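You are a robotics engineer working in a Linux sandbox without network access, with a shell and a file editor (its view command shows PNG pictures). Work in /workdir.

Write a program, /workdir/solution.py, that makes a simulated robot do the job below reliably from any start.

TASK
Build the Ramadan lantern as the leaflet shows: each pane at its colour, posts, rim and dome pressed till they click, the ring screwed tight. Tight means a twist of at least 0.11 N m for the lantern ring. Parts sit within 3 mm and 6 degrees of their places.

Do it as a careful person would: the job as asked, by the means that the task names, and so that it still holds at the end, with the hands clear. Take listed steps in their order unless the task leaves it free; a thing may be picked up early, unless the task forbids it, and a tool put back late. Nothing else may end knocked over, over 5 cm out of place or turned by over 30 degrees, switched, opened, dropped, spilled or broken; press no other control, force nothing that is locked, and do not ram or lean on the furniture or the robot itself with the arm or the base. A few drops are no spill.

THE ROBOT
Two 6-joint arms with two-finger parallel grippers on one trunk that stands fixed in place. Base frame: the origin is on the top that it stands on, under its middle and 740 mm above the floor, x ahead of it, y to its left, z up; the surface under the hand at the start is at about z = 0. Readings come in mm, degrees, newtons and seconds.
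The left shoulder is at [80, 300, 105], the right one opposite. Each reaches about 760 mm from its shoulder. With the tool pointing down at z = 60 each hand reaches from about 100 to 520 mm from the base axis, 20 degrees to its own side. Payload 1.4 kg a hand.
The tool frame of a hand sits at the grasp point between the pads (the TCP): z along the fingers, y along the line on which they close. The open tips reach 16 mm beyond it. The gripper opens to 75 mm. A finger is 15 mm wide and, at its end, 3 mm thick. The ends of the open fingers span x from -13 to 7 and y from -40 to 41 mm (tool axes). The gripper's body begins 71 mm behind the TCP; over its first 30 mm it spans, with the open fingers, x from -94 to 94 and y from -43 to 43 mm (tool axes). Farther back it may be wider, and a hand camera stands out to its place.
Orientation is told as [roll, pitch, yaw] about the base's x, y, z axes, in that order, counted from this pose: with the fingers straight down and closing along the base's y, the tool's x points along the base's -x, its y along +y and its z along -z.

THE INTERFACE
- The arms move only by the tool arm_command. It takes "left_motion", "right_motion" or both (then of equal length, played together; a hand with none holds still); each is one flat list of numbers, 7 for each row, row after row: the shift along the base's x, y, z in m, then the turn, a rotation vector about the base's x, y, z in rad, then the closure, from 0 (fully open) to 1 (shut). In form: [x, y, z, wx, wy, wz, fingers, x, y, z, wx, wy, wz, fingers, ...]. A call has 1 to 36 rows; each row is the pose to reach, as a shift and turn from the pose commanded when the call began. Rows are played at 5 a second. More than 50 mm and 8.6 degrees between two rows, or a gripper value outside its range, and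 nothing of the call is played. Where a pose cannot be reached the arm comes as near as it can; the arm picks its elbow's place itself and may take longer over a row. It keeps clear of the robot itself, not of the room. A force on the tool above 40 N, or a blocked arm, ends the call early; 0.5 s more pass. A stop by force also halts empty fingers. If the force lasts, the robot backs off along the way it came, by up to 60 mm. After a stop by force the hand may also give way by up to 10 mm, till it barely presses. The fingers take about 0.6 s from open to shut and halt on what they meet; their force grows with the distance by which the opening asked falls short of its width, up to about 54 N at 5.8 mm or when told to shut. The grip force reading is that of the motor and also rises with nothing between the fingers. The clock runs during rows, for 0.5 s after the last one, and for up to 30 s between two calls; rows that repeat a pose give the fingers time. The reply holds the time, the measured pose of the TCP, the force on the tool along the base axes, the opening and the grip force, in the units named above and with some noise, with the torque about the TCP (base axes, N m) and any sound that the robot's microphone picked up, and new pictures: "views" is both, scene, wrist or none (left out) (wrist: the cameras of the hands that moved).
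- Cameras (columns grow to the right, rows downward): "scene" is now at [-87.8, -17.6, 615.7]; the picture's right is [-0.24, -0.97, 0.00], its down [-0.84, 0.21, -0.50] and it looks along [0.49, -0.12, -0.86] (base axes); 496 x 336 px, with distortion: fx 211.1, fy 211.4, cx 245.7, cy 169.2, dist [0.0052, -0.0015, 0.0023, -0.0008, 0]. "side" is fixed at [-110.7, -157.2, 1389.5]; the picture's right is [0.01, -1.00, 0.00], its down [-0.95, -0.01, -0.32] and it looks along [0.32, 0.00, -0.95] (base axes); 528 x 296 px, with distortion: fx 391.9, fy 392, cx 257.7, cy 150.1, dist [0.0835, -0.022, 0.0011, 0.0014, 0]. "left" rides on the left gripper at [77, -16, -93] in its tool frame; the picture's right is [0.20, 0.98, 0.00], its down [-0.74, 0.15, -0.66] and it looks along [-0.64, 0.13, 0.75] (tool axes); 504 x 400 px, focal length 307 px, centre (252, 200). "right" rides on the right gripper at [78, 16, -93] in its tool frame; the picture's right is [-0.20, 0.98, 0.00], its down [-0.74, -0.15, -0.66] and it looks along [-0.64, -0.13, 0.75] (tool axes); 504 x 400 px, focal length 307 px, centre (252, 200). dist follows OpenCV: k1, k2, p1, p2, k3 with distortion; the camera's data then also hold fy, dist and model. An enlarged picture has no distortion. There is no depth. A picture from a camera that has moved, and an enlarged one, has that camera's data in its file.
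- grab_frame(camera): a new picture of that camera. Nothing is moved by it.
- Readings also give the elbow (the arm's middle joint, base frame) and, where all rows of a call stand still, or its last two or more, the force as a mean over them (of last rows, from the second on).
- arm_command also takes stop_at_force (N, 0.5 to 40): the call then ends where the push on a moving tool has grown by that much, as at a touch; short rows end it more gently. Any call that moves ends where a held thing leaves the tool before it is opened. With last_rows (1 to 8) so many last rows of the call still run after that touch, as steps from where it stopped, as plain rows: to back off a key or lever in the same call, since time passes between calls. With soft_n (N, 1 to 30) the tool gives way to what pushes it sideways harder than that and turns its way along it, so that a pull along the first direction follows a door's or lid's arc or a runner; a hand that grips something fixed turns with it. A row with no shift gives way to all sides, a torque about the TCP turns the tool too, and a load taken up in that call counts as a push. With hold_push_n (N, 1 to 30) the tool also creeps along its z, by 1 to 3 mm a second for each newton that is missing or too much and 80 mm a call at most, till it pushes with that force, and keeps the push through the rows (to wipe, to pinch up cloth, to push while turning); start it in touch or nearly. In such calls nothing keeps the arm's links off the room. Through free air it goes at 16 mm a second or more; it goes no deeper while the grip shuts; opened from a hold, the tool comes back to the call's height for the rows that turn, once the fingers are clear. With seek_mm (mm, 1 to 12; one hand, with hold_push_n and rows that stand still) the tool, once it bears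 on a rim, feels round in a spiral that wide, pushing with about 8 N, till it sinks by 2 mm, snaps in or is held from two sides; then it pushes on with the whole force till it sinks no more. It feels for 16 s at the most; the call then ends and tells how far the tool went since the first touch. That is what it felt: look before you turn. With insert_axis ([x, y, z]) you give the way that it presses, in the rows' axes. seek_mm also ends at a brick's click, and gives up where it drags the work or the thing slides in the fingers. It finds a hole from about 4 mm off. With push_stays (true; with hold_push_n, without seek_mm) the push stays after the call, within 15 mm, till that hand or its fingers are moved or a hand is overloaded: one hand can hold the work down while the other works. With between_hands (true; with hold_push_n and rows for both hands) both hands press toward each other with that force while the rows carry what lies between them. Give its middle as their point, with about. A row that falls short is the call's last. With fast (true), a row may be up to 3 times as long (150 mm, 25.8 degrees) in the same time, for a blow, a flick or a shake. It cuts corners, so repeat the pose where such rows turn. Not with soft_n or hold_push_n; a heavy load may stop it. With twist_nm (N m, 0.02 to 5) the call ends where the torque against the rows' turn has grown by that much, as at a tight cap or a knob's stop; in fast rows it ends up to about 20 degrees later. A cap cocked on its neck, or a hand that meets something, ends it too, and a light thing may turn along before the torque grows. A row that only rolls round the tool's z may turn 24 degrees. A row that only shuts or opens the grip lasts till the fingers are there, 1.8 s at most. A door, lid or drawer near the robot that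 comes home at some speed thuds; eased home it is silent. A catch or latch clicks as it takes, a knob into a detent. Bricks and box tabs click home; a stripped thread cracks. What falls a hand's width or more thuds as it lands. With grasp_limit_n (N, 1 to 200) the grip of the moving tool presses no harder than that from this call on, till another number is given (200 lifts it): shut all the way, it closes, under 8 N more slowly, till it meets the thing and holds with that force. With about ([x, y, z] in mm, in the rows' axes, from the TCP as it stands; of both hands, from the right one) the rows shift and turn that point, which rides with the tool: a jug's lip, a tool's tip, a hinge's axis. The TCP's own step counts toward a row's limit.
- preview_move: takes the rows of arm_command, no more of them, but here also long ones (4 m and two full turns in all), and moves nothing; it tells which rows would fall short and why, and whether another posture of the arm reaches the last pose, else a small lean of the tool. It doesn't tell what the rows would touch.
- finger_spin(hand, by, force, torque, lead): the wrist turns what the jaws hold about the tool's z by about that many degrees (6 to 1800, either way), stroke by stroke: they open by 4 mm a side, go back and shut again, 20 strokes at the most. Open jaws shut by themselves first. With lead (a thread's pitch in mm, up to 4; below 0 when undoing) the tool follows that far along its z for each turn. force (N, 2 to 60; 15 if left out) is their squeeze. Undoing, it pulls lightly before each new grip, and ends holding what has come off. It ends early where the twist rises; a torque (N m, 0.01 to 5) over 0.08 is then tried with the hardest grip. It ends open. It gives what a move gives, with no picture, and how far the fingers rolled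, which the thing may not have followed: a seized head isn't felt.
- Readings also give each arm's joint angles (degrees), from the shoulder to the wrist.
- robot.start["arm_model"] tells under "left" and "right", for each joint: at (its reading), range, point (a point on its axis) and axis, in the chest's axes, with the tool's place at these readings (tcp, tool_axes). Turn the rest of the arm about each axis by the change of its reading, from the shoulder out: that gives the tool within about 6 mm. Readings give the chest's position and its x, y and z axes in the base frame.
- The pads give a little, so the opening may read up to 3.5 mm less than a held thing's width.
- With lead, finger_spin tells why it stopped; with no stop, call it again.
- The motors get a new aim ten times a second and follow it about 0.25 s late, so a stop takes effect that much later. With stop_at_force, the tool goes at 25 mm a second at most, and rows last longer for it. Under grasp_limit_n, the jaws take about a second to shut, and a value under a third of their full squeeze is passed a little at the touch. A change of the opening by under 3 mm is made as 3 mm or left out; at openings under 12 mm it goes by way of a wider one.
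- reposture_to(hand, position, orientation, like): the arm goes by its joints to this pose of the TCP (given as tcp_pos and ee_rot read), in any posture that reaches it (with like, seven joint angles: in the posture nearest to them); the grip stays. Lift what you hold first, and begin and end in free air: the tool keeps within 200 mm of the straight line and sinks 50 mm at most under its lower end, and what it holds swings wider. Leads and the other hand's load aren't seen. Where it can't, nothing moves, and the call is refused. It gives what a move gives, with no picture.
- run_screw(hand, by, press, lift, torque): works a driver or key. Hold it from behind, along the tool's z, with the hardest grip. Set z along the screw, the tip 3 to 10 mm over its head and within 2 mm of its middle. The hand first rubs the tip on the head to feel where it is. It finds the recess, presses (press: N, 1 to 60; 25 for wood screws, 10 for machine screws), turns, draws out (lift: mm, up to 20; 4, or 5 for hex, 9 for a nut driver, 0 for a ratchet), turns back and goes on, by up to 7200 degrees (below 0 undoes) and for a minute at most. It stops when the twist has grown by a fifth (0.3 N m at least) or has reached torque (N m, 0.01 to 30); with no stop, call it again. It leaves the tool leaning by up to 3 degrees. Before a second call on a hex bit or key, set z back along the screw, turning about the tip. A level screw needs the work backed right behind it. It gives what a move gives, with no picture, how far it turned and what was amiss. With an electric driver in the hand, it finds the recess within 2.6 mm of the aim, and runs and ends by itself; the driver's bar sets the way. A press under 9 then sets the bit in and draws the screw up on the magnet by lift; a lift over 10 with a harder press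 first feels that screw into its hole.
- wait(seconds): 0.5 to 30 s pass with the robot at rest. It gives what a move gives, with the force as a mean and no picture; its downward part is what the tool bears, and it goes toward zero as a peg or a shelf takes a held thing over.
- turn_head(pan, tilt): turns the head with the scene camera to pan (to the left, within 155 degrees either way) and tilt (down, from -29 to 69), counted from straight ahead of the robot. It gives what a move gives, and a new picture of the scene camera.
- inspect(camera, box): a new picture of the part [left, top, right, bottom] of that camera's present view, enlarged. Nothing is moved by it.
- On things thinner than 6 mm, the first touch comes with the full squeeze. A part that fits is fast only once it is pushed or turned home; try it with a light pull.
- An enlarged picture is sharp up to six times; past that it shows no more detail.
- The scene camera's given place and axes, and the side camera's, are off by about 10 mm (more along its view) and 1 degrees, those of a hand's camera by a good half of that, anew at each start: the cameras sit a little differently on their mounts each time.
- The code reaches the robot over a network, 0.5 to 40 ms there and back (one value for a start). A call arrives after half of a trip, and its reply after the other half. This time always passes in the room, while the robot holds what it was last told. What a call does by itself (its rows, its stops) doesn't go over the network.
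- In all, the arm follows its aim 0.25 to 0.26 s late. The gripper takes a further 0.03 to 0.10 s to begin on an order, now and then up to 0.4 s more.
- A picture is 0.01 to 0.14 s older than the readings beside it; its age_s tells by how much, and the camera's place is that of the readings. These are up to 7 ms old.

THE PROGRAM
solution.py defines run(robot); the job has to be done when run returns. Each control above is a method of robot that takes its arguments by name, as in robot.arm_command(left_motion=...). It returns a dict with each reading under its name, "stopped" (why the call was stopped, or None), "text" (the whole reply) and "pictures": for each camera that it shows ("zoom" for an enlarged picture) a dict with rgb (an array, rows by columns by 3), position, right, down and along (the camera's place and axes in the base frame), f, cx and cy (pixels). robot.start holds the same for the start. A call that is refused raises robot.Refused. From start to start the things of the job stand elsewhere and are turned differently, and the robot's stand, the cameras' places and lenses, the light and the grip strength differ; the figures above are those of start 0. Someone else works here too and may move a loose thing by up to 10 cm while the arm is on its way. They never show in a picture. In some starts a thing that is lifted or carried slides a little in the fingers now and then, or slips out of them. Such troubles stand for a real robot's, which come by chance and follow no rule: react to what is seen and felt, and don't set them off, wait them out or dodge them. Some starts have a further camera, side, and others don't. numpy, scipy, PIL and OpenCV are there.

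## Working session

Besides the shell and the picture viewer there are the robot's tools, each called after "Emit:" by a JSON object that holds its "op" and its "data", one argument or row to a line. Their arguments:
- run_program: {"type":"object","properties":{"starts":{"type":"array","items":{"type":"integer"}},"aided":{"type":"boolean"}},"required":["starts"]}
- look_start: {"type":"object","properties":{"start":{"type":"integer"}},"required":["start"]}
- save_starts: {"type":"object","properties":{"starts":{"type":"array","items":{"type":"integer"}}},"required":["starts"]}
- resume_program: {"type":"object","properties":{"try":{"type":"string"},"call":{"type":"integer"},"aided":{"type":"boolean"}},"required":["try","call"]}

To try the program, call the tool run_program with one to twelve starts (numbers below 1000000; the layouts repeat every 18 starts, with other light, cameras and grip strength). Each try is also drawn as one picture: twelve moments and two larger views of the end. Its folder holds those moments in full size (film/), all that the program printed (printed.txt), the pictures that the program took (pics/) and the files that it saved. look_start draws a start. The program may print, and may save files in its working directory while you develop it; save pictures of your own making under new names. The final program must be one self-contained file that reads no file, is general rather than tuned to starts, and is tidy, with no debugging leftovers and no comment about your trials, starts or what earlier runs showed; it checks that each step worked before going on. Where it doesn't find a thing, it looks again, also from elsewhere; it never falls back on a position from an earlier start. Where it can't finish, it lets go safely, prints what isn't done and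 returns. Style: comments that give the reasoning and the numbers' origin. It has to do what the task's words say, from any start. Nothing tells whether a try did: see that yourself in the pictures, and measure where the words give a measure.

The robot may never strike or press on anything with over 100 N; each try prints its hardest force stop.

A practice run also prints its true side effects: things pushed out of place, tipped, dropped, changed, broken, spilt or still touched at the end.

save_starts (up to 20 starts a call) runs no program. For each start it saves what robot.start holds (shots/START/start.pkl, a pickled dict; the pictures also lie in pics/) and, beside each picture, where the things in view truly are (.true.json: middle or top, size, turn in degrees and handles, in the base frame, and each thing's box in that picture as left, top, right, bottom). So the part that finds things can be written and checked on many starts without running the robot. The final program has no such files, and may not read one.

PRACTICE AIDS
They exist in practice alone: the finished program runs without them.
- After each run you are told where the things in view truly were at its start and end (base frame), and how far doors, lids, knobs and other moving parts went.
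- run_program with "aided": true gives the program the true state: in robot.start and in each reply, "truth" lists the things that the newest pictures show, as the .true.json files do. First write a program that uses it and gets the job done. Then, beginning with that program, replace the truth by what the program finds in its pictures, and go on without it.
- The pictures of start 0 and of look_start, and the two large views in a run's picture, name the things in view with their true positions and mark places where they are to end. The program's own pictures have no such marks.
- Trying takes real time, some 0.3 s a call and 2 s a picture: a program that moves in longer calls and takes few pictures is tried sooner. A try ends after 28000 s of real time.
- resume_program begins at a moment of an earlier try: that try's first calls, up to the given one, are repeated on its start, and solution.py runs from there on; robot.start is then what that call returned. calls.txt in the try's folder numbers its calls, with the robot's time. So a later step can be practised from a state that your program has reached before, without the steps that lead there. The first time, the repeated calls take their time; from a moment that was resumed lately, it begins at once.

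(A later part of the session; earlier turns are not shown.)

```bash
cd /workdir && cat dev/skills.py
```

```text
# ---------------------------------------------------------------- taking a thing

FINGERTIPS = (4, 0, TIP)        # the spot of a leaning hand that bears on what is under it


class Hold:
    """Ways to take a thing: tool poses on it, what each costs, the opening to come with and its width there.

    bear is how far below the grasp to aim where the fingertips are to rest on a shoulder of the part, and
    lead is the length of the straight way up to the grasp."""

    def __init__(self, poses, costs, opening, width, bear=0.0, lead=40.0):
        self.poses, self.costs = poses.reshape(-1, 4, 4), np.broadcast_to(costs, poses.shape[:-2]).ravel()
        self.opening, self.width, self.bear, self.lead = opening, width, bear, lead


def held_at(point, tilt, pad=(2, 0, 8)):
    """Tool poses that point along a part's x, tilted so far, and have this point of it on this spot of the pads."""
    return shifted(*point) @ ry(-np.asarray(tilt, float)) @ DOWN @ shifted(*-np.array(pad, float))


def on_axis(height, tilts, inset=4.0):
    """Grasps on a round part with the fingertips' low corners at about this height, and its axis so far in from them."""
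    return held_at((0, 0, height + inset * np.tan(np.radians(tilts))), tilts, (7 - inset, 0, TIP))


def ease(arm, poses, opening, ignore):
    """How comfortably the empty arm takes each of these tool poses: joint range to spare plus room.

    Other things being equal, the wrist is best left unrolled, and the arm away from where it has balked."""
    postures = ik(arm.hand, poses)
    spare = arm.margin(postures)
    score = np.full(spare.shape, -np.inf)
    if np.any(spare > 2):
        room = clearance(arm, postures[spare > 2], opening, ignore, loaded=False, alone=True, enough=12.0)
        score[spare > 2] = np.where(room > 0, np.minimum(spare[spare > 2], 14) + room, -np.inf)
    balks = np.sum(np.linalg.norm(postures[..., None, :] - arm.balked, axis=-1) < 15, -1)
    return score - 0.03 * np.abs(postures[..., 5]) - 10 * balks


def approach(T, distance):
    """The tool pose so far before a grasp: between straight up and straight back along the fingers."""
    away = np.asarray(Z - 0.6 * T[..., :3, 2])
    out = np.array(T)
    out[..., :3, 3] += distance * away / np.linalg.norm(away, axis=-1, keepdims=True)
    return out


def ease_at(arm, poses, opening, ignore, height=30.0):
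    """The same for a whole visit to each of these grasps: coming up to it, and moving straight up or down there."""
    score = ease(arm, poses, opening, ignore)
    for others_too in (approach(poses, 40), shifted(z=height) @ poses):
        open_yet = np.isfinite(score)
        score[open_yet] = np.minimum(score[open_yet], ease(arm, others_too[open_yet], opening, ignore))
    return score


Grasp = collections.namedtuple('Grasp', 'score arm hold tool pose', defaults=[None] * 4)


def choose_grasp(arms, part, holds, goals, hover):
    """The way to take a part with which both taking it and setting it down at one of the goals (if any) are easiest.

    It names the arm (None if no grasp will do), the hold, the tool's pose on the part and the part's pose, turned to suit."""
    best = Grasp(-np.inf)
    for arm, hold in itertools.product(arms, holds):
        score = ease_at(arm, (part.T @ part.alike)[:, None] @ hold.poses, hold.opening, [part]) - hold.costs
        usable = np.isfinite(score).any(0)
        if usable.any() and goals is not None:
            score[:, usable] += ease_at(arm, goals[:, None] @ hold.poses[usable], hold.opening, [part], hover).max(0)
        i, j = np.unravel_index(np.argmax(score), score.shape)
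        if score[i, j] > best.score:
            best = Grasp(score[i, j], arm, hold, hold.poses[j], part.T @ part.alike[i])
    return best


def take(arm, part, hold, grasp, **doubt):
    """Come up to a part, looking at it on the way, and close on it."""
    # A part in a holder is held to its place but may lean; on the table it is the other way round.
    doubt = {'shift': (4, 4, 2), 'tilt': (2, 2, 3)} if part.holder else doubt
    note('grasp', part.name, arm.hand, grasp, ik(arm.hand, part.T @ grasp))
    arm.closure = 1 - hold.opening / FULL_OPENING
    arm.travel(approach(part.T @ grasp, hold.lead))
    if not see(arm, part, search=14, **doubt):
        raise Trouble('the %s is not where it was' % part.name)
    part.maybe_upset = True
    arm.line(approach(part.T @ grasp, 14))
    see(arm, part, search=0, **doubt)
    if hold.bear:
        arm.settle(shifted(z=9) @ part.T @ grasp, (2, 0, TIP))
        arm.line(shifted(z=-hold.bear) @ part.T @ grasp, step=3, touching=True)
    else:
        arm.settle(part.T @ grasp, (2, 0, 8), 1.5, 2)
    off = sixes(inv(arm.T) @ part.T @ grasp)
    note('at grasp', off)
    lean = math.degrees(math.asin(grasp[2, 1])) * part.round
    askew = abs(lean) > 1 and arm.other.station is PARKED       # then a hard grip would prise the part against the table
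    arm.fingers(0, gently=askew)
    note('closed', arm.width, DBG['last'][arm.hand + '_gripper_force'])
    if not max(hold.width - 5.0, 1.0) < arm.width < hold.width + 2.5 + 0.3 * abs(lean):
        arm.fingers(hold.opening)
        arm.line(approach(arm.T, hold.lead))
        raise Trouble('the fingers missed the %s' % part.name)
    part.taken_from = (part.holder, part.seat)
    part.holder, part.seat, part.clicked, arm.manner, arm.planned = None, None, False, hold, grasp
    # The pads have centred the part between them and turned it flat against them.
    arm.hold(part, small(off * [1, 0, 1, 0, 1, 0]) @ inv(grasp))
    if askew:
        see_lean(arm)


def see_lean(arm):
    """Lift a round part that was taken askew, grip it hard, and see how far the pads have turned it flat."""
    part = arm.held
    arm.line(shifted(z=8) @ arm.T)
    arm.fingers(0)
    view, pads = arm.cell.look(arm.hand, apply(part.T, part.points), 22), arm.T @ shifted(2, 0, 8)
    flat = np.cross(part.T[:3, 2], unit(part.T[:3, 2] - pads[:3, 1] * (part.T[:3, 2] @ pads[:3, 1])))
    fits = [fit([view], part.model, pose(turn(share * flat), pads[:3, 3]) @ shifted(*-pads[:3, 3]) @ part.T,
                1.5, 2.5, 3, pads, others(arm.cell, part)) for share in (1.0, 0.66, 0.33, 0.0)]
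    found = max(fits, key=lambda body: body.share * body.count)
    note('lean', [(round(b.share, 2), b.count) for b in fits], found.T, view=view, items=[(part.model, found.T)])
    part.T = found.T
    arm.hold(part, inv(arm.T) @ part.T)


def grab(cell, part, holds, goals, hover, arms=None):
    """Take and lift a part so that it can be set down at one of the goals. Returns the arm, or None if no grasp will do."""
    if cell.hand_with(part):
        return cell.hand_with(part)
    arms, whole = arms or cell.arms.values(), part.holder or part
    choice = choose_grasp(arms, part, holds, goals, hover)
    if whole is part or whole.slack:
        if not look_over(choice.arm or cell.nearest_arm(part), whole):
            raise Trouble('the %s is not where it was' % whole.name)
        choice = choose_grasp(arms, part, holds, goals, hover)
    if choice.arm:
        part.T = choice.pose
        take(choice.arm, part, choice.hold, choice.tool)
        choice.arm.line(shifted(z=30) @ choice.arm.T)
        note('lifted', choice.arm.width)
    return choice.arm


def pass_on(giver, goals, hover):
    """Hold a part upright in the air, where the other hand takes it in the usual way. Returns that hand's arm."""
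    def choice_at(posture):
        giver.station, giver.held, part.T = posture, None, fk(giver.hand, posture) @ giver.grip
        return choose_grasp([taker], part, [part.hold], goals, hover)

    part, taker, chance = giver.held, giver.other, np.random.default_rng(0)
    taker.park()
    poses = shifted(*chance.uniform((170, -250, 90), (400, 250, 240), (2000, 3)).T) @ rz(chance.uniform(0, 360, 2000))
    postures = ik(giver.hand, poses @ inv(giver.grip))
    postures = postures[giver.margin(postures) > 12]
    postures = postures[clearance(giver, postures) > 20][:40] if len(postures) else postures
    try:
        best = max(postures, key=lambda posture: choice_at(posture).score, default=None)
        if best is None or not choice_at(best).arm:
            part.poor_giver = giver
            raise Trouble('the %s cannot be passed to the other hand' % part.name)
        giver.held = part
        giver.travel(best, parking=True)
        choice = choice_at(giver.joints)
        if not choice.arm:
            raise Trouble('the other hand cannot get at the %s' % part.name)
        part.T = choice.pose
        take(taker, part, choice.hold, choice.tool, shift=6, tilt=(3, 3, 3))
    finally:
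        giver.station, giver.held = PARKED, None if taker.held else part
    giver.fingers(giver.width + 16)
    giver.line(giver.T @ shifted(z=-40))
    giver.park()
    return taker


def easiest(arm, goals, hover):
    """Of the poses that would all do for the held part, the one that the arm reaches best."""
    # Where room is scarce, a grasp that is a millimetre off may seem to lack it; then the planned one decides.
    for grasp, opening in ((inv(arm.grip), arm.width + 10), (arm.planned, arm.manner.opening)):
        score = ease_at(arm, goals @ grasp, opening, [arm.held], hover)
        if np.isfinite(score).any():
            return np.argmax(score)
    raise Trouble('the %s cannot be brought to its place as it is held' % arm.held.name)


def let_go(arm, gap=14.0, away=35.0):
    """Open the fingers by so much and draw them away."""
    part, arm.held = arm.held, None
    arm.fingers(min(arm.width + gap, FULL_OPENING))
    arm.line(approach(arm.T, away))
    return part


# ---------------------------------------------------------------- bringing a part into the lantern

def lantern_body(cell, without=None):
    """The base with what is built into it. Panes and candle stand loosely, so nothing is measured by them."""
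    model, parts = list(cell.base.model), [part for part in cell.parts_in(cell.base) if part is not without]
    for part in parts:
        for q in part.model:
            colour = 'gold' if q.colour == 'brass' else q.colour
            model.append(Piece(colour, q.points, q.normal, q.rough or colour in COLOURS + ('wax', 'white')).placed(part.seat))
    # Were each fit drawn to the last one, what the pictures leave open would drift from look to look.
    body = Body(model, level(cell.base.anchor), (3, 3, 2), (0.6, 0.6, 1.2), blockers=others(cell, cell.base, *parts))
    return body.begin_at(cell.base.T)


def facing(camera, target):
    return angle(target - camera[:3, 3], camera[:3, :3] @ (0, -0.2, 1)) < 25


def watch(arm, target, head_will_do=True):
    """See to it that a second camera has this spot in view, past the lantern and across the holding hand's own view.

    That is the head's or the other hand's where they are, if they will do; else the other hand goes to a better place."""
    cell, other = arm.cell, arm.other
    choices = np.vstack([other.joints, other.joints, viewpoints(other, target, (190, 330), 1200, 80, (15, 75), False)])
    blockers = others(cell, arm.held) + arm_blockers(arm.hand, arm.joints, arm.width)
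    spots, own = target + np.vstack([circle(7, 2, 6), circle(7, 18, 6)]), unit((target - cell.camera(arm.hand)[:3, 3])[:2])
    cameras = other.camera(choices)
    cameras[0] = cell.camera('scene')
    sight = target - cameras[:, :3, 3]
    sight /= np.linalg.norm(sight, axis=1, keepdims=True)
    score = np.abs(sight[:, 0] * own[1] - sight[:, 1] * own[0]) - np.abs(sight[:, 2] + 0.5) \
        - 0.003 * np.linalg.norm(choices - other.joints, axis=1) + 0.02 * arms_apart(other, choices, 40.0)
    score[:2] += np.where([head_will_do, facing(cameras[1], target)], (0.5, 0.3), -9)
    shortlist = np.union1d(np.argsort(-score)[:60], [0, 1])
    shown = np.array([1 - hidden(T[:3, 3], spots, blockers).mean() for T in cameras[shortlist]])
    for best in shortlist[np.argsort(-score[shortlist] - 2.5 * shown)[:3]]:
        note('watch', best, len(choices), sight[best], score[best], shown[list(shortlist).index(best)])
        with contextlib.suppress(Trouble):
            return best < 2 or other.travel(choices[best], parking=True)


def measure(arm, part, search=0.0):
    """See the part and the lantern in the same pictures, so that no error of the arm comes between them.

    One camera tells little of a slide along its line of sight, so all three look. Returns the part's fit."""
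    cell = arm.cell
    lantern = lantern_body(cell, part)
    around = apply(cell.base.T, np.vstack([q.points for q in lantern.model if not q.rough]))
    points = np.vstack([apply(part.T, part.points), around[around[:, 2] > part.T[2, 3] - 125]])
    near = cell.look(arm.hand, points, 8 + search)
    fit_together([(near, lantern, None)], 8)
    note('lantern', lantern.x[:3], np.degrees(lantern.x[3:]), lantern.share, lantern.count, np.trace(lantern.cov[:2, :2]))
    sure, views = lantern.good(0.3, 30), []
    if sure:
        cell.put(cell.base, lantern.T, np.trace(lantern.cov[:2, :2]) < 1.0)
    for name in ['scene'] + [arm.other.hand] * facing(cell.camera(arm.other.hand), points.mean(0)):
        far, seen = cell.look(name, points, 8 + search), lantern_body(cell, part)
        fit_together([(far, seen, None)], 8)
        note('  far', name, seen.x[:3], seen.share, seen.count)
        if seen.good(0.5, 50):
            views.append((far, seen.T))
    if not sure and not views:
        note('  ', view=near, items=[(lantern.model, lantern.T, lantern.blockers)])
        raise Trouble('the lantern is not where it was')
    # A part that has slid in the fingers may also have swung about the pads, and the ring may have spun on its stud.
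    tries, pads, loose = [], arm.T @ shifted(2, 0, 8), 2.0 if search else 1.0
    turns = [a for a in (3, 6, 9, 13, 18, 24, 31) if a <= 6 + 2 * search] if part is arm.held else (20, 40, 60, 80) * part.spins
    for swing in sorted([0, *turns, *np.negative(turns)], key=abs):
        lantern = lantern_body(cell, part)
        if part is arm.held:
            body = Body(part.model, pads @ ry(swing) @ inv(pads) @ part.T, loose * np.array([1.3, 0.4, 1.3]),
                        loose * np.array([0.5, 1.3, 0.5]), pads, others(cell, part))
        else:
            body = Body(part.model, part.T @ rz(swing), (loose, loose, 3), (1.5, 1.5, 6), blockers=others(cell, part))
        sights = [(near, lantern, None), (near, body, None)]
        for far, seen in views:     # the other cameras' places are fitted too, as far as what they see tells them
            mount = Body(lantern.model, lantern.T, 4, 0.8).begin_at(lantern.T @ inv(seen) @ lantern.T)
            sights += [(far, lantern, mount), (far, body, mount)]
        fit_together(sights, search)
        tries.append((body.share * body.count * math.exp(-abs(swing) / (40 * loose) * (part is arm.held)), body, lantern))
        body.sights = sights  # DBG
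        note('held', swing, body.x[:3], np.degrees(body.x[3:]), body.share, body.count, 'rel', inv(lantern.T) @ body.T)
        if body.good(0.78 if part is arm.held else 0.6):
            break
    _, body, lantern = max(tries, key=lambda entry: entry[0])
    views = [v for v, _, m in body.sights[2::2] if not v.place(m.motion @ v.T)]  # DBG
    cell.put(cell.base, lantern.T, False)
    for v in [near] + views: note('  ', view=v, items=[(part.model, body.T, others(cell, part)), (lantern.model, lantern.T, lantern.blockers)])
    if body.good(0.3) and part is arm.held:
        part.T, arm.grip = body.T, inv(arm.T) @ body.T
    return body


def tool_for(arm, place):
    """The tool pose that has the held part at this pose on the base."""
    return arm.cell.base.T @ place @ inv(arm.grip)


def offset(arm, place):
    """Shift (mm) and turn (degrees) of the held part from this pose on the base."""
    return sixes(inv(arm.cell.base.T @ place) @ arm.T @ arm.grip)


def see_held(arm, search=0.0):
    """Measure how the held part lies over the lantern; where that is unclear, search farther for it."""
    if not measure(arm, arm.held, search).good(0.55) and not measure(arm, arm.held, search + 7).good(0.4):
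        raise Trouble('the %s is not seen in the hand' % arm.held.name)


def bring(arm, place):
    """Carry the held part to this pose on the base, and see how it lies in the hand."""
    cell = arm.cell
    cell.put(cell.base, level(cell.base.anchor))
    arm.travel(tool_for(arm, place))
    watch(arm, apply(cell.base.T @ place, (0, 0, 0)))
    see_held(arm, 6)


def hover(arm, place, point=(0, 0, 0)):
    """Bring this point of the held part to where it is at this pose on the base, going by fresh pictures."""
    arm.line(tool_for(arm, place))
    for _ in range(3):
        see_held(arm)
        miss = norm(apply(arm.held.T, point) - apply(arm.cell.base.T @ place, point))
        arm.settle(tool_for(arm, place), apply(arm.grip, point), tries=2)
        note('hover', miss, offset(arm, place))
        if miss < 3.0:
            break


# Where to try next (mm) when a part bears on the edge of its opening.
NUDGES = [(0, 0), (0, 0)] + [tuple(p[:2]) for p in circle(2.5, 0, 3)]


def pecks(arm, entry, point=(0, 0, 0), depth=4.5, likely=1.5):
    """Lower the held part into an opening, which it meets at the pose entry; where it bears, rub it round lightly.

    Yields each time that the part seems to have sunk in by likely mm, and goes on trying for as long as it is
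    asked to. The pictures tell heights to about 3 mm only, so it is for the caller to find out."""
    def sunk():
        return (apply(arm.cell.base.T @ entry, point) - apply(arm.held.T, point))[2]

    for tried, nudge in enumerate(NUDGES):
        there = shifted(*nudge) @ entry
        if tried == 1:      # the head looks down steeply, and sees little of gold on gold
            watch(arm, apply(arm.cell.base.T @ entry, point), head_will_do=False)
        hover(arm, shifted(z=3) @ there, point)
        for radius in (0, 1.6, 3.2):
            way = [*circle(radius, -depth, 8), (radius, 0, -depth)] * (radius > 0) + [(0, 0, -depth)]
            arm.line(*[tool_for(arm, shifted(*p) @ there) for p in way], step=2, touching=True)
            note('rub' if radius else 'peck', radius or nudge, sunk(), offset(arm, entry), arm.force)
            if (reached := sunk()) > likely:
                yield
            if reached > likely + 2 or sunk() > depth + 1:
                break
        arm.line(shifted(z=max(4 + sunk(), 2)) @ arm.T, step=3, touching=True)
    raise Trouble('the %s finds no way into its place' % arm.held.name)


def downward(arm, force, point=(0, 0, 0)):
    """The joint torques that push this point of the held part, or of the empty tool, straight down with so many newtons."""
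    return arm.torques(np.r_[-force * Z, 0, 0, 0], apply(arm.grip, point) if arm.held else point)


def press(arm, seat, forces, point=(0, 0, 0)):
    """Press the held part straight down at this point of it, harder and harder, until it clicks.

    With nothing under it the soft arm would dive by 2 to 4 mm for each newton, and a post that stands on the tip
    of its pin would shoot out of the fingers. So the first push is light, and before a hard one the part has to be
    seen close over its seat."""
    def seated():
        off = offset(arm, seat)
        return norm(off[:2]) < 5 and -4 < off[2] < (3.2 if force > 14 else 5.6)

    for force in (4, *forces):
        if force > 14 or force > 4 and not seated():        # the hand may have slid while the part has stayed
            measure(arm, arm.held)
        if force > 4 and not seated():
            break
        arm.line(shifted(z=-max(offset(arm, seat)[2], 0) - 1) @ arm.T, step=1, push=downward(arm, force, point), touching=True)
        note('press', force, arm.held.clicked, offset(arm, seat), arm.force, arm.width)
        if arm.held.clicked:
            break
    # Some push is left on, or the arm's spring-back might pull the part off again.
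    arm.relax(push=downward(arm, 2.5 * (offset(arm, seat)[2] > -8), point))
    return arm.held.clicked


def lower(arm, seat, beyond):
    """Let a loosely fitting part down to its seat; the command goes so far beyond it. Tells whether it got there."""
    arm.line(tool_for(arm, shifted(z=-beyond) @ seat), step=2, touching=True)
    note('lowered', offset(arm, seat), arm.force)
    return offset(arm, seat)[2] < 5.5


def check_seat(arm, part, search=0.0):
    """See whether a part that is not held sits at the seat that it was brought to, and note that or where else it is.

    Tells whether it was seen."""
    cell, seat = arm.cell, part.seat
    part.holder, part.T = None, cell.base.T @ seat
    found = measure(arm, part, search)
    off = sixes(inv(cell.base.T @ seat) @ found.T)
    note('LEFT', part.name, off, found.share, found.count)
    if found.good(0.3) and norm(off[:3] * (1, 1, 0.7)) < 4.5 and norm(off[3:5]) < 6 and (part.clicked or not part.clicks):
        cell.set_in(part, cell.base, seat @ rz(off[5] * part.spins))
    elif found.good(0.5):
        part.T = found.T
    return found.good(0.5) or part.holder is cell.base


def confirm(arm, part):
    check_seat(arm, part)
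    if part.holder is None:
        fault = 'has not clicked' if part.clicks and not part.clicked else 'is not seen in its place'
        raise Trouble('the %s %s' % (part.name, fault))


def leave(arm, gap):
    """Let go of the part and see that it sits in its place."""
    confirm(arm, let_go(arm, gap))
```

```bash
cd /workdir && grep -E "closed|lean|TEXT|LEFT|lifted|at grasp|peck|lowered" runs/058_start1059/log.txt | cut -c1-220 | head -30
```

```text
c162 at grasp [-0.31 0.45 0.1 -0.02 0.06 -0.34] 
c163 closed 3.10 56.30 
c177 at grasp [0.76 0.3 0.64 0.15 0 0.23] 
c178 closed 27.40 12.50 
c181 lean [(0.82, 83), (0.82, 83), (0.14, 14), (0.13, 14)] [522.4 368.8 9.9 -24.9 -1.6 107.1] #17@181
c182 lifted 20.40 
c200 peck [0 0.] 3.82 [-0.4 0.3 -3.8 -0.1 0.1 0.2] [-1 -0.3 1.8] 
c201 lowered [-0.06 0.75 -0.01 0.04 -0.04 0.21] [-0.6 -0.9 5.7] 
c206 LEFT candle [0.81 -0.03 -0.29 0.64 -0.98 -0.66] 0.70 92 
```

```bash
cd /workdir && cat dev/steps.py | head -360
```

```text
# ---------------------------------------------------------------- making room, and putting things right

def free_hands(cell):
    """Take any push off, let go of what is better not lifted, and get out of tight places."""
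    for arm in cell.arms.values():
        part = arm.held
        if arm.push.any() and not (part and part.clicked):
            arm.relax()
        with contextlib.suppress(Trouble):
            if part and (arm.width < 0.4 * arm.held_width or part not in cell.parts or part.clicked):
                let_go(arm, 12)
            elif clearance(arm, arm.joints)[0] < 8 or part and part.T[2, 3] < 15:
                arm.line(shifted(z=25) @ arm.T if part else approach(arm.T, 30))


def recover(cell, thing, afresh):
    """After a failed step, get the hands clear and find out where the thing is. If afresh, it does not stay in the hand."""
    free_hands(cell)
    arm = cell.hand_with(thing)
    # A post that has swung in the fingers only swings farther with each try.
    swung = arm and thing.step is set_post and angle(arm.grip[:3, 2], arm.planned[2, :3]) > 8
    if arm and (afresh or swung or arm.manner is thing.across):
        set_aside(arm)
    elif arm or thing.holder is cell.base or not cell.marks:        # without marks, the survey begins afresh anyway
        return
    if thing.T is not None:
        arm = cell.nearest_arm(thing)
        if thing.taken_from[0] in cell.racks and thing.is_over(*thing.taken_from):       # it may have dropped back
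            cell.set_in(thing, *thing.taken_from)
        if thing.holder:
            if not look_over(arm, thing.holder):
                locate(cell, thing.holder)
            if look_over(arm, thing):
                return
        elif thing.is_over(cell.base, thing.seat):
            check_base(cell)
            thing.T = cell.base.T @ thing.seat
            if turn_to(arm, apply(thing.T, thing.middle), (170, 260), [thing]) and check_seat(arm, thing, 6):
                return
        elif abs(apply(thing.T, thing.points)[:, 2].min()) < 8:
            with contextlib.suppress(Trouble):      # where the hand cannot go, the head may still see
                if look_over(arm, thing):
                    return
    locate(cell, thing)


def has_gone(cell, thing):
    """Whether the head has a good sight of the thing's place, and the thing is not there."""
    found = glance(cell, 'scene', thing, shift=(6, 6, 3))
    return found.shown > 30 and found.share < 0.3 or found.good(0.6) and norm((found.T - thing.T)[:3, 3]) > 10


def check_base(cell):
    if has_gone(cell, cell.base):
        locate(cell, cell.base)


def check_table(cell):
    """Someone else works here too: find anew whatever is no longer at its place on the table."""
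    for thing in [cell.base] + cell.parts:
        if thing.holder is None and not cell.hand_with(thing) \
                and (thing.T is None or apply(thing.T, thing.points)[:, 2].min() < 8 and has_gone(cell, thing)):
            locate(cell, thing)


def persist(cell, thing, step, tries=8):
    """Do a step with a thing; after each failure, take stock and begin it again."""
    for attempt in range(tries):
        try:
            note('=====', getattr(step, '__name__', 'pull'), thing.name, attempt, DBG['time'])
            if attempt:
                recover(cell, thing, attempt == 4)
            return step(cell, thing)
        except (Trouble, ValueError) as trouble:        # the sums end in the latter where there is nothing to reckon with
            print('%s: %s' % (thing.name, trouble))
            note('TROUBLE', thing.name, trouble, where(trouble))
    raise Trouble('no success with the %s in %d tries' % (thing.name, tries))


def in_the_way(cell, site, spots, radius):
    """Whether things of this radius at these spots would stop the base on its way to the site, or crowd it there."""
    gaps = cdist(np.atleast_2d(spots)[:, :2], np.linspace(cell.base.T[:2, 3], site[:2], 12))
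    # 160 mm leave the gripper's body room beside the finished lantern.
    return (gaps.min(1) < np.minimum(cell.base.radius + radius + 10, gaps[:, 0] - 1)) | (gaps[:, -1] < 160)


def free_spots(cell, part, arm, count):
    """Spots on the table, some way apart, that have room for the part and suit this arm."""
    spots = block(np.arange(160, 420, 15), np.arange(-560, 440, 15), (0,))
    room = table_gaps(cell, spots, [part], part.radius + 70) - part.radius
    cost = np.abs(np.linalg.norm(spots - arm.shoulder, axis=1) - 250) + 0.3 * cdist(spots, part.T[None, :3, 3])[:, 0] - 2 * room
    cost[(room < 15) | in_the_way(cell, cell.site[:3, 3], spots, part.radius + 10)] = np.inf
    chosen = []
    while len(chosen) < count and np.isfinite(cost.min()):
        chosen.append(spots[np.argmin(cost)])
        cost[np.linalg.norm(spots - chosen[-1], axis=1) < 50] = np.inf
    return np.reshape(chosen, (-1, 3))


def put_down(arm, goals):
    """Set the held part on the table in one of these poses."""
    T = goals[easiest(arm, shifted(z=4) @ goals, 21)]
    arm.travel(shifted(z=25) @ T @ inv(arm.grip))
    arm.line(shifted(z=5) @ T @ inv(arm.grip))
    arm.line(shifted(z=-4) @ T @ inv(arm.grip), step=2, touching=True)
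    let_go(arm).T = T


def set_aside(arm):
    """Set the held part on a free spot of the table, as it is held."""
    spots = shifted(*free_spots(arm.cell, arm.held, arm, 6).T)
    rest = arm.held.rests[-1] if arm.manner is arm.held.across else arm.held.resting(arm.held.T)
    put_down(arm, (spots[:, None] @ rz(np.arange(0, 360, 20)) @ rest).reshape(-1, 4, 4))


def shift(cell, part, arms=None):
    """Move a part to a free spot, turned so that one of these arms can easily take it. Tells whether any grasp would do."""
    goals, (hold, rest) = [], (part.across, part.rests[-1]) if part.fallen else (part.hold, part.rests[0])
    for arm in arms or cell.arms.values():
        poses = (shifted(*free_spots(cell, part, arm, 5).T)[:, None] @ rz(np.arange(0, 360, 30)) @ rest).reshape(-1, 4, 4)
        score = ease_at(arm, poses[:, None] @ hold.poses, hold.opening, [part]).max(1)
        goals += list(poses[score > score.max(initial=-np.inf) - 4])
    if not goals:
        raise Trouble('there is no free spot for the %s' % part.name)
    goals = np.array(goals)
    arm = grab(cell, part, [part.hold] + part.spare, goals, 25)
    if arm:
        put_down(arm, goals)
        if not see(arm, part):
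            raise Trouble('the %s is not where it was set down' % part.name)
    return arm is not None


def slide(cell, thing, hold, goal, force):
    """Pinch a thing that is too big to lift, and drag it over the table to the goal.

    It takes about so many newtons, which the arm is asked for beforehand; later it is asked for what it took."""
    own = [thing] + cell.parts_in(thing)
    scores = np.array([np.minimum(ease_at(arm, thing.T @ hold.poses, hold.opening, [thing]),
                                  ease_at(arm, goal @ hold.poses, hold.opening, own)) - hold.costs for arm in cell.arms.values()])
    if np.isinf(scores.max()):
        raise Trouble('no hand can drag the %s' % thing.name)
    i, k = np.unravel_index(np.argmax(scores), scores.shape)
    arm, moment = list(cell.arms.values())[i], 0.0
    note('slide', thing.name, arm.hand, scores.max(), thing.T, goal)
    arm.other.park()
    if not look_over(arm, thing):
        raise Trouble('the %s is not where it was' % thing.name)
    take(arm, thing, hold, hold.poses[k])
    try:
        for _ in range(14):
            way, spin = (goal[:3, 3] - thing.T[:3, 3]) * (1, 1, 0), wrap(heading(goal[:, 0]) - heading(thing.T[:, 0]))
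            left, centre = max(norm(way), 2 * abs(spin)), arm.grip[:3, 3]
            note('drag', thing.T, left, force, moment, arm.width, arm.force)
            if left < 8:
                break
            share = min(1.0, 30 / left)
            there = shifted(*thing.T[:2, 3] + share * way[:2]) @ rz(heading(thing.T[:, 0]) + share * spin)
            arm.line(there @ inv(arm.grip), push=arm.torques(np.r_[force * way / left, 0, 0, moment], centre), touching=True)
            behind = (there - thing.T)[:3, 3] @ unit(way)       # the arm gives by about 8 mm for each newton here
            force, moment = np.clip(force + behind / 8, 0, 14), np.clip(arm.wrench(centre)[5], -0.7, 0.7)
        arm.relax()
    finally:
        let_go(arm, 12, hold.lead)
        cell.put(thing, level(thing.T))
    if not look_over(arm, thing):
        raise Trouble('the %s is not where it was dragged' % thing.name)


def best_pull(cell, rack, parts):
    """Where the rack lets these parts be taken most easily. It stays within 40 mm of its place, where 50 are allowed."""
    def gap(T):
        edges = np.vstack([np.linspace(*corners, 12) for corners in rack.points[::2].reshape(2, 2, 3)])
        return table_gaps(cell, apply(T, edges), [rack] + cell.parts_in(rack), 5.0).min()

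    def merit(T):
        cell.put(rack, T)
        scores = [choose_grasp(cell.arms.values(), part, [part.hold] + part.spare * (part.holder is None), None, 0).score
                  for part in parts]
        away = norm((T - rack.home)[:2, 3])
        note('pull', sixes(inv(rack.home) @ T), np.array(scores))
        return np.clip(scores, -60, 15).sum() - 0.3 * away - 500 * (away > 46) + 5 * (T is start)

    start, yaws = rack.T, (0, -12, 12) if rack is cell.racks[0] else (0,)       # a post turns in its hole, a pane does not
    goals = [rack.home @ rz(bend) @ shifted(distance) @ rz(yaw - bend)
             for distance, bend, yaw in itertools.product((24, 32, 40), range(0, 360, 30), yaws)]
    goal = max([start] + [T for T in goals if gap(T) > min(gap(start), 3)], key=merit)
    cell.put(rack, start)
    return None if goal is start else goal


def pull_rack(cell, rack, parts):
    """Pull a rack, if that helps much in taking these parts from it or from beside it."""
    if not look_over(cell.nearest_arm(rack), rack):
        raise Trouble('the %s is not where it was' % rack.name)
    rack.home = rack.T if rack.home is None else rack.home
    while cell.parts_in(rack) and (goal := best_pull(cell, rack, parts)) is not None:
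        # The handle is a pane or post near the rack's middle, taken low, so that the rack neither turns nor tips.
        handle = min(cell.parts_in(rack), key=lambda p: abs(p.seat[1, 3]))
        length, width, _ = np.ptp(handle.points, axis=0)
        poses = handle.seat @ rz([0, 180])[:, None] @ held_at((-0.2 * length, 0, 42), [35, 42, 50])
        slide(cell, rack, Hold(poses, 0.0, width + 12, width, lead=80), goal, 1.5)
        if norm((rack.T - rack.home)[:2, 3]) < 46:
            break


def make_room(cell, part):
    """No grasp fits round a part, so move its nearest neighbour."""
    def gap(thing):
        return box_gap(apply(inv(thing.T), part.T[None, :3, 3]).T, thing.points)[0]

    neighbour = min((t for t in cell.racks + cell.parts if t is not part and t.holder is None and t.T is not None), key=gap)
    if gap(neighbour) > 110:
        raise Trouble('no hand can take the %s' % part.name)
    persist(cell, neighbour, functools.partial(pull_rack, parts=[part]) if neighbour in cell.racks else shift, 2)


# ---------------------------------------------------------------- the steps of the leaflet

def choose_site(cell):
    """Where the base is to stand: near enough to the left arm for all six slots, and to the right for the top parts.

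    From 320 and 380 mm on, the arms have to lean more and more. The panes' racks are on the left, so a
    corner of the base is to point at that shoulder: then each slot takes a pane with a moderate roll of the wrist."""
    base, sites = cell.base, block(np.arange(190, 271, 10), np.arange(-30, 71, 10), (0,))
    sites = np.vstack([sites, base.T[:3, 3] * (1, 1, 0)])
    left, right, drag = cdist([cell.left.shoulder, cell.right.shoulder, sites[-1]], sites)
    loose = [part for part in cell.parts if part.holder is None]
    cost = np.maximum(left - 320, 0) / 10 + np.maximum(right - 380, 0) / 10 + 0.01 * drag \
        + np.maximum(150 - table_gaps(cell, sites, [base] + loose, 150.0), 0) / 10 + np.maximum(190 - sites[:, 0], 0) \
        + [3 * sum(in_the_way(cell, site, part.T[:3, 3], part.radius)[0] for part in loose) for site in sites]
    site, yaw = sites[np.argmin(cost)], heading(base.T[:, 0])
    return shifted(*site) @ rz(yaw + wrap(heading(site - cell.left.shoulder) - yaw, 60))


def set_base(cell, base):
    def off_site(leeway=1.0):
        off = sixes(inv(cell.site) @ base.T)
        return norm(off[:2]) > 14 * leeway or abs(wrap(off[5], 60)) > 8 * leeway

    check_table(cell)
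    cell.site = choose_site(cell)
    note('site', cell.site, base.T)
    for part in cell.parts:
        if part.holder is None and in_the_way(cell, cell.site[:3, 3], part.T[:3, 3], part.radius)[0]:
            if not persist(cell, part, shift):
                raise Trouble('the %s cannot be moved out of the way' % part.name)
    if off_site():
        # One finger goes into the candle's well, the other outside a flat of the base.
        poses = base.alike[:, None] @ held_at((0, (WELL_SIDE + BASE_SIDE) / 2, BASE_TOP - 8), [0, 8], (0, 0, TIP))
        slide(cell, base, Hold(poses, 0.0, 66, 52.5), cell.site, 6.0)
    if not off_site(1.6) and cdist(np.array(cell.marks)[:, :2], base.T[None, :2, 3]).min() > 30:
        calibrate(cell, base, 3)        # the arms' errors matter most where the lantern is built
        check_base(cell)
    if off_site(1.6):
        raise Trouble('the base is not at its site')


def fetch(cell, part, hover, turns=None):
    """Take a part for the lantern, if need be after setting it down afresh. Returns the arm and the seat, turned to suit it."""
    seats = part.place @ (part.alike if turns is None else turns)
    goals, givers = cell.base.T @ seats, None
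    for _ in range(4):
        if part.fallen:
            givers = [arm.other for arm in cell.arms.values()
                      if np.isfinite(ease_at(arm, goals[:, None] @ part.hold.poses, part.hold.opening, [part], hover)).any()]
            givers = [arm for arm in givers if arm is not part.poor_giver] or givers
            arm = grab(cell, part, [part.across], None, 0, givers)
        else:
            arm = grab(cell, part, [part.hold], goals, hover)
        if arm:
            arm = pass_on(arm, goals, hover) if arm.manner is part.across else arm
            part.seat = seats[easiest(arm, goals, hover)]
            return arm, part.seat
        if part.holder or not shift(cell, part, givers):
            make_room(cell, part)
    raise Trouble('no hand can take the %s for the lantern' % part.name)


def set_candle(cell, candle):
    arm, seat = fetch(cell, candle, 35)
    bring(arm, shifted(z=35) @ seat)
    any(lower(arm, seat, 4) for _ in pecks(arm, shifted(z=BASE_TOP - WELL_FLOOR) @ seat))
    leave(arm, 19)


def set_pane(cell, pane):
    """A pane goes in corner first, slides to the slot's end and then stands up, which needs no exact heading."""
    def slanted(along, height, slant=6.0):
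        return seat @ shifted(21 + along, 0, height) @ ry(slant) @ shifted(-21)

    arm, seat = fetch(cell, pane, 30)
    top = BASE_TOP - WELL_FLOOR
    bring(arm, shifted(z=32) @ seat)
    for _ in pecks(arm, slanted(-3, top - 0.5), (21, 0, 0), likely=0.3):
        way = slanted(4, top - 4.5), slanted(4, top - 4.5, 0), slanted(0, top - 11, 0)
        arm.line(*[tool_for(arm, T) for T in way], step=2, touching=True)
        note('stood', offset(arm, seat), arm.force)
        if offset(arm, seat)[2] < top - 5.5 and lower(arm, seat, 3):
            break
    leave(arm, 11)


def set_post(cell, post):
    rack = cell.racks[1]
    if len(cell.parts_in(rack)) == 6:       # beside the leaflet or a wall, a post might be had only with a badly tilted hand
        with contextlib.suppress(Trouble):
            persist(cell, rack, functools.partial(pull_rack, parts=cell.parts_in(rack)), 2)
    arm, seat = fetch(cell, post, 15)
    bring(arm, shifted(*14 * unit(seat[:2, 3]), 15) @ seat)
    any(press(arm, seat, (12, 18)) for _ in pecks(arm, shifted(z=PIN_TOP - BASE_TOP) @ seat))
    leave(arm, 9)


def come_over(cell, part, poses, costs, opening):
    """Bring an empty hand 4 mm over the easiest of these poses at a part of the lantern. Returns the arm and the pose."""
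    scores = np.array([ease_at(arm, cell.base.T @ poses, opening, [part], 15) - costs for arm in cell.arms.values()])
    if np.isinf(scores.max()):
        raise Trouble('no hand can press the %s' % part.name)
    i, *k = np.unravel_index(np.argmax(scores), scores.shape)
    arm, on_base = list(cell.arms.values())[i], poses[tuple(k)]
    arm.closure = 1 - opening / FULL_OPENING
    arm.travel(approach(cell.base.T @ on_base, 25))
    watch(arm, apply(part.T, part.middle))
    for height in (10, 4):
        measure(arm, part)
        arm.settle(shifted(z=height) @ cell.base.T @ on_base, FINGERTIPS)
    return arm, cell.base.T @ on_base


def bear_down(arm, goal, done):
    """Push straight down with the fingertips, which are at the tool pose goal, harder and harder until it is done."""
    for force in (4, 12, 19, 25, 30, 34):       # the robot gives up at 40 N, and presses up to 3 N harder than asked
        arm.line(shifted(z=-1.5) @ arm.T, step=0.8, push=downward(arm, force, FINGERTIPS), touching=True)
        sunk = (apply(goal, FINGERTIPS) - apply(arm.T, FINGERTIPS))[2]
        note('bear', force, done(), sixes(inv(goal) @ arm.T), sunk, arm.force, arm.width)
        if done() or sunk > 6 + 0.3 * force:        # the joints' flex alone makes it seem to sink 0.3 mm a newton
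            break


def press_collar(cell, rim):
    """Press on two opposite corners of the rim's collar with the open fingers, which loads all six pins alike."""
    tilts = np.array([10, 20, 30, 40])
    poses = (rim.seat @ rim.alike)[:, None] @ rz(90) @ held_at((0, 0, COLLAR_TOP), tilts, FINGERTIPS)
    arm, goal = come_over(cell, rim, poses, 0.4 * tilts, FULL_OPENING)
    arm.line(shifted(z=-3) @ goal, step=2, touching=True)
    bear_down(arm, goal, lambda: rim.clicked)
    arm.relax()
    arm.line(approach(arm.T, 35))
    return arm


def press_again(cell):
    """Press home whatever has come undone under the crown. Held by its sides, the crown passes the push to the dome."""
    crown, ring = cell.parts[-2:]
    poses = (crown.seat @ crown.alike)[:, None] @ crown.hold.poses
    # The ring's loop is wider than the crown, so it had better not lie across the fingers.
    across = np.abs(poses[..., :3, 1] @ ring.seat[:3, 0]) if ring.holder is cell.base else 0
    arm, goal = come_over(cell, crown, poses, crown.hold.costs + 12 * across ** 4, crown.hold.opening)
    arm.settle(goal, FINGERTIPS)
```

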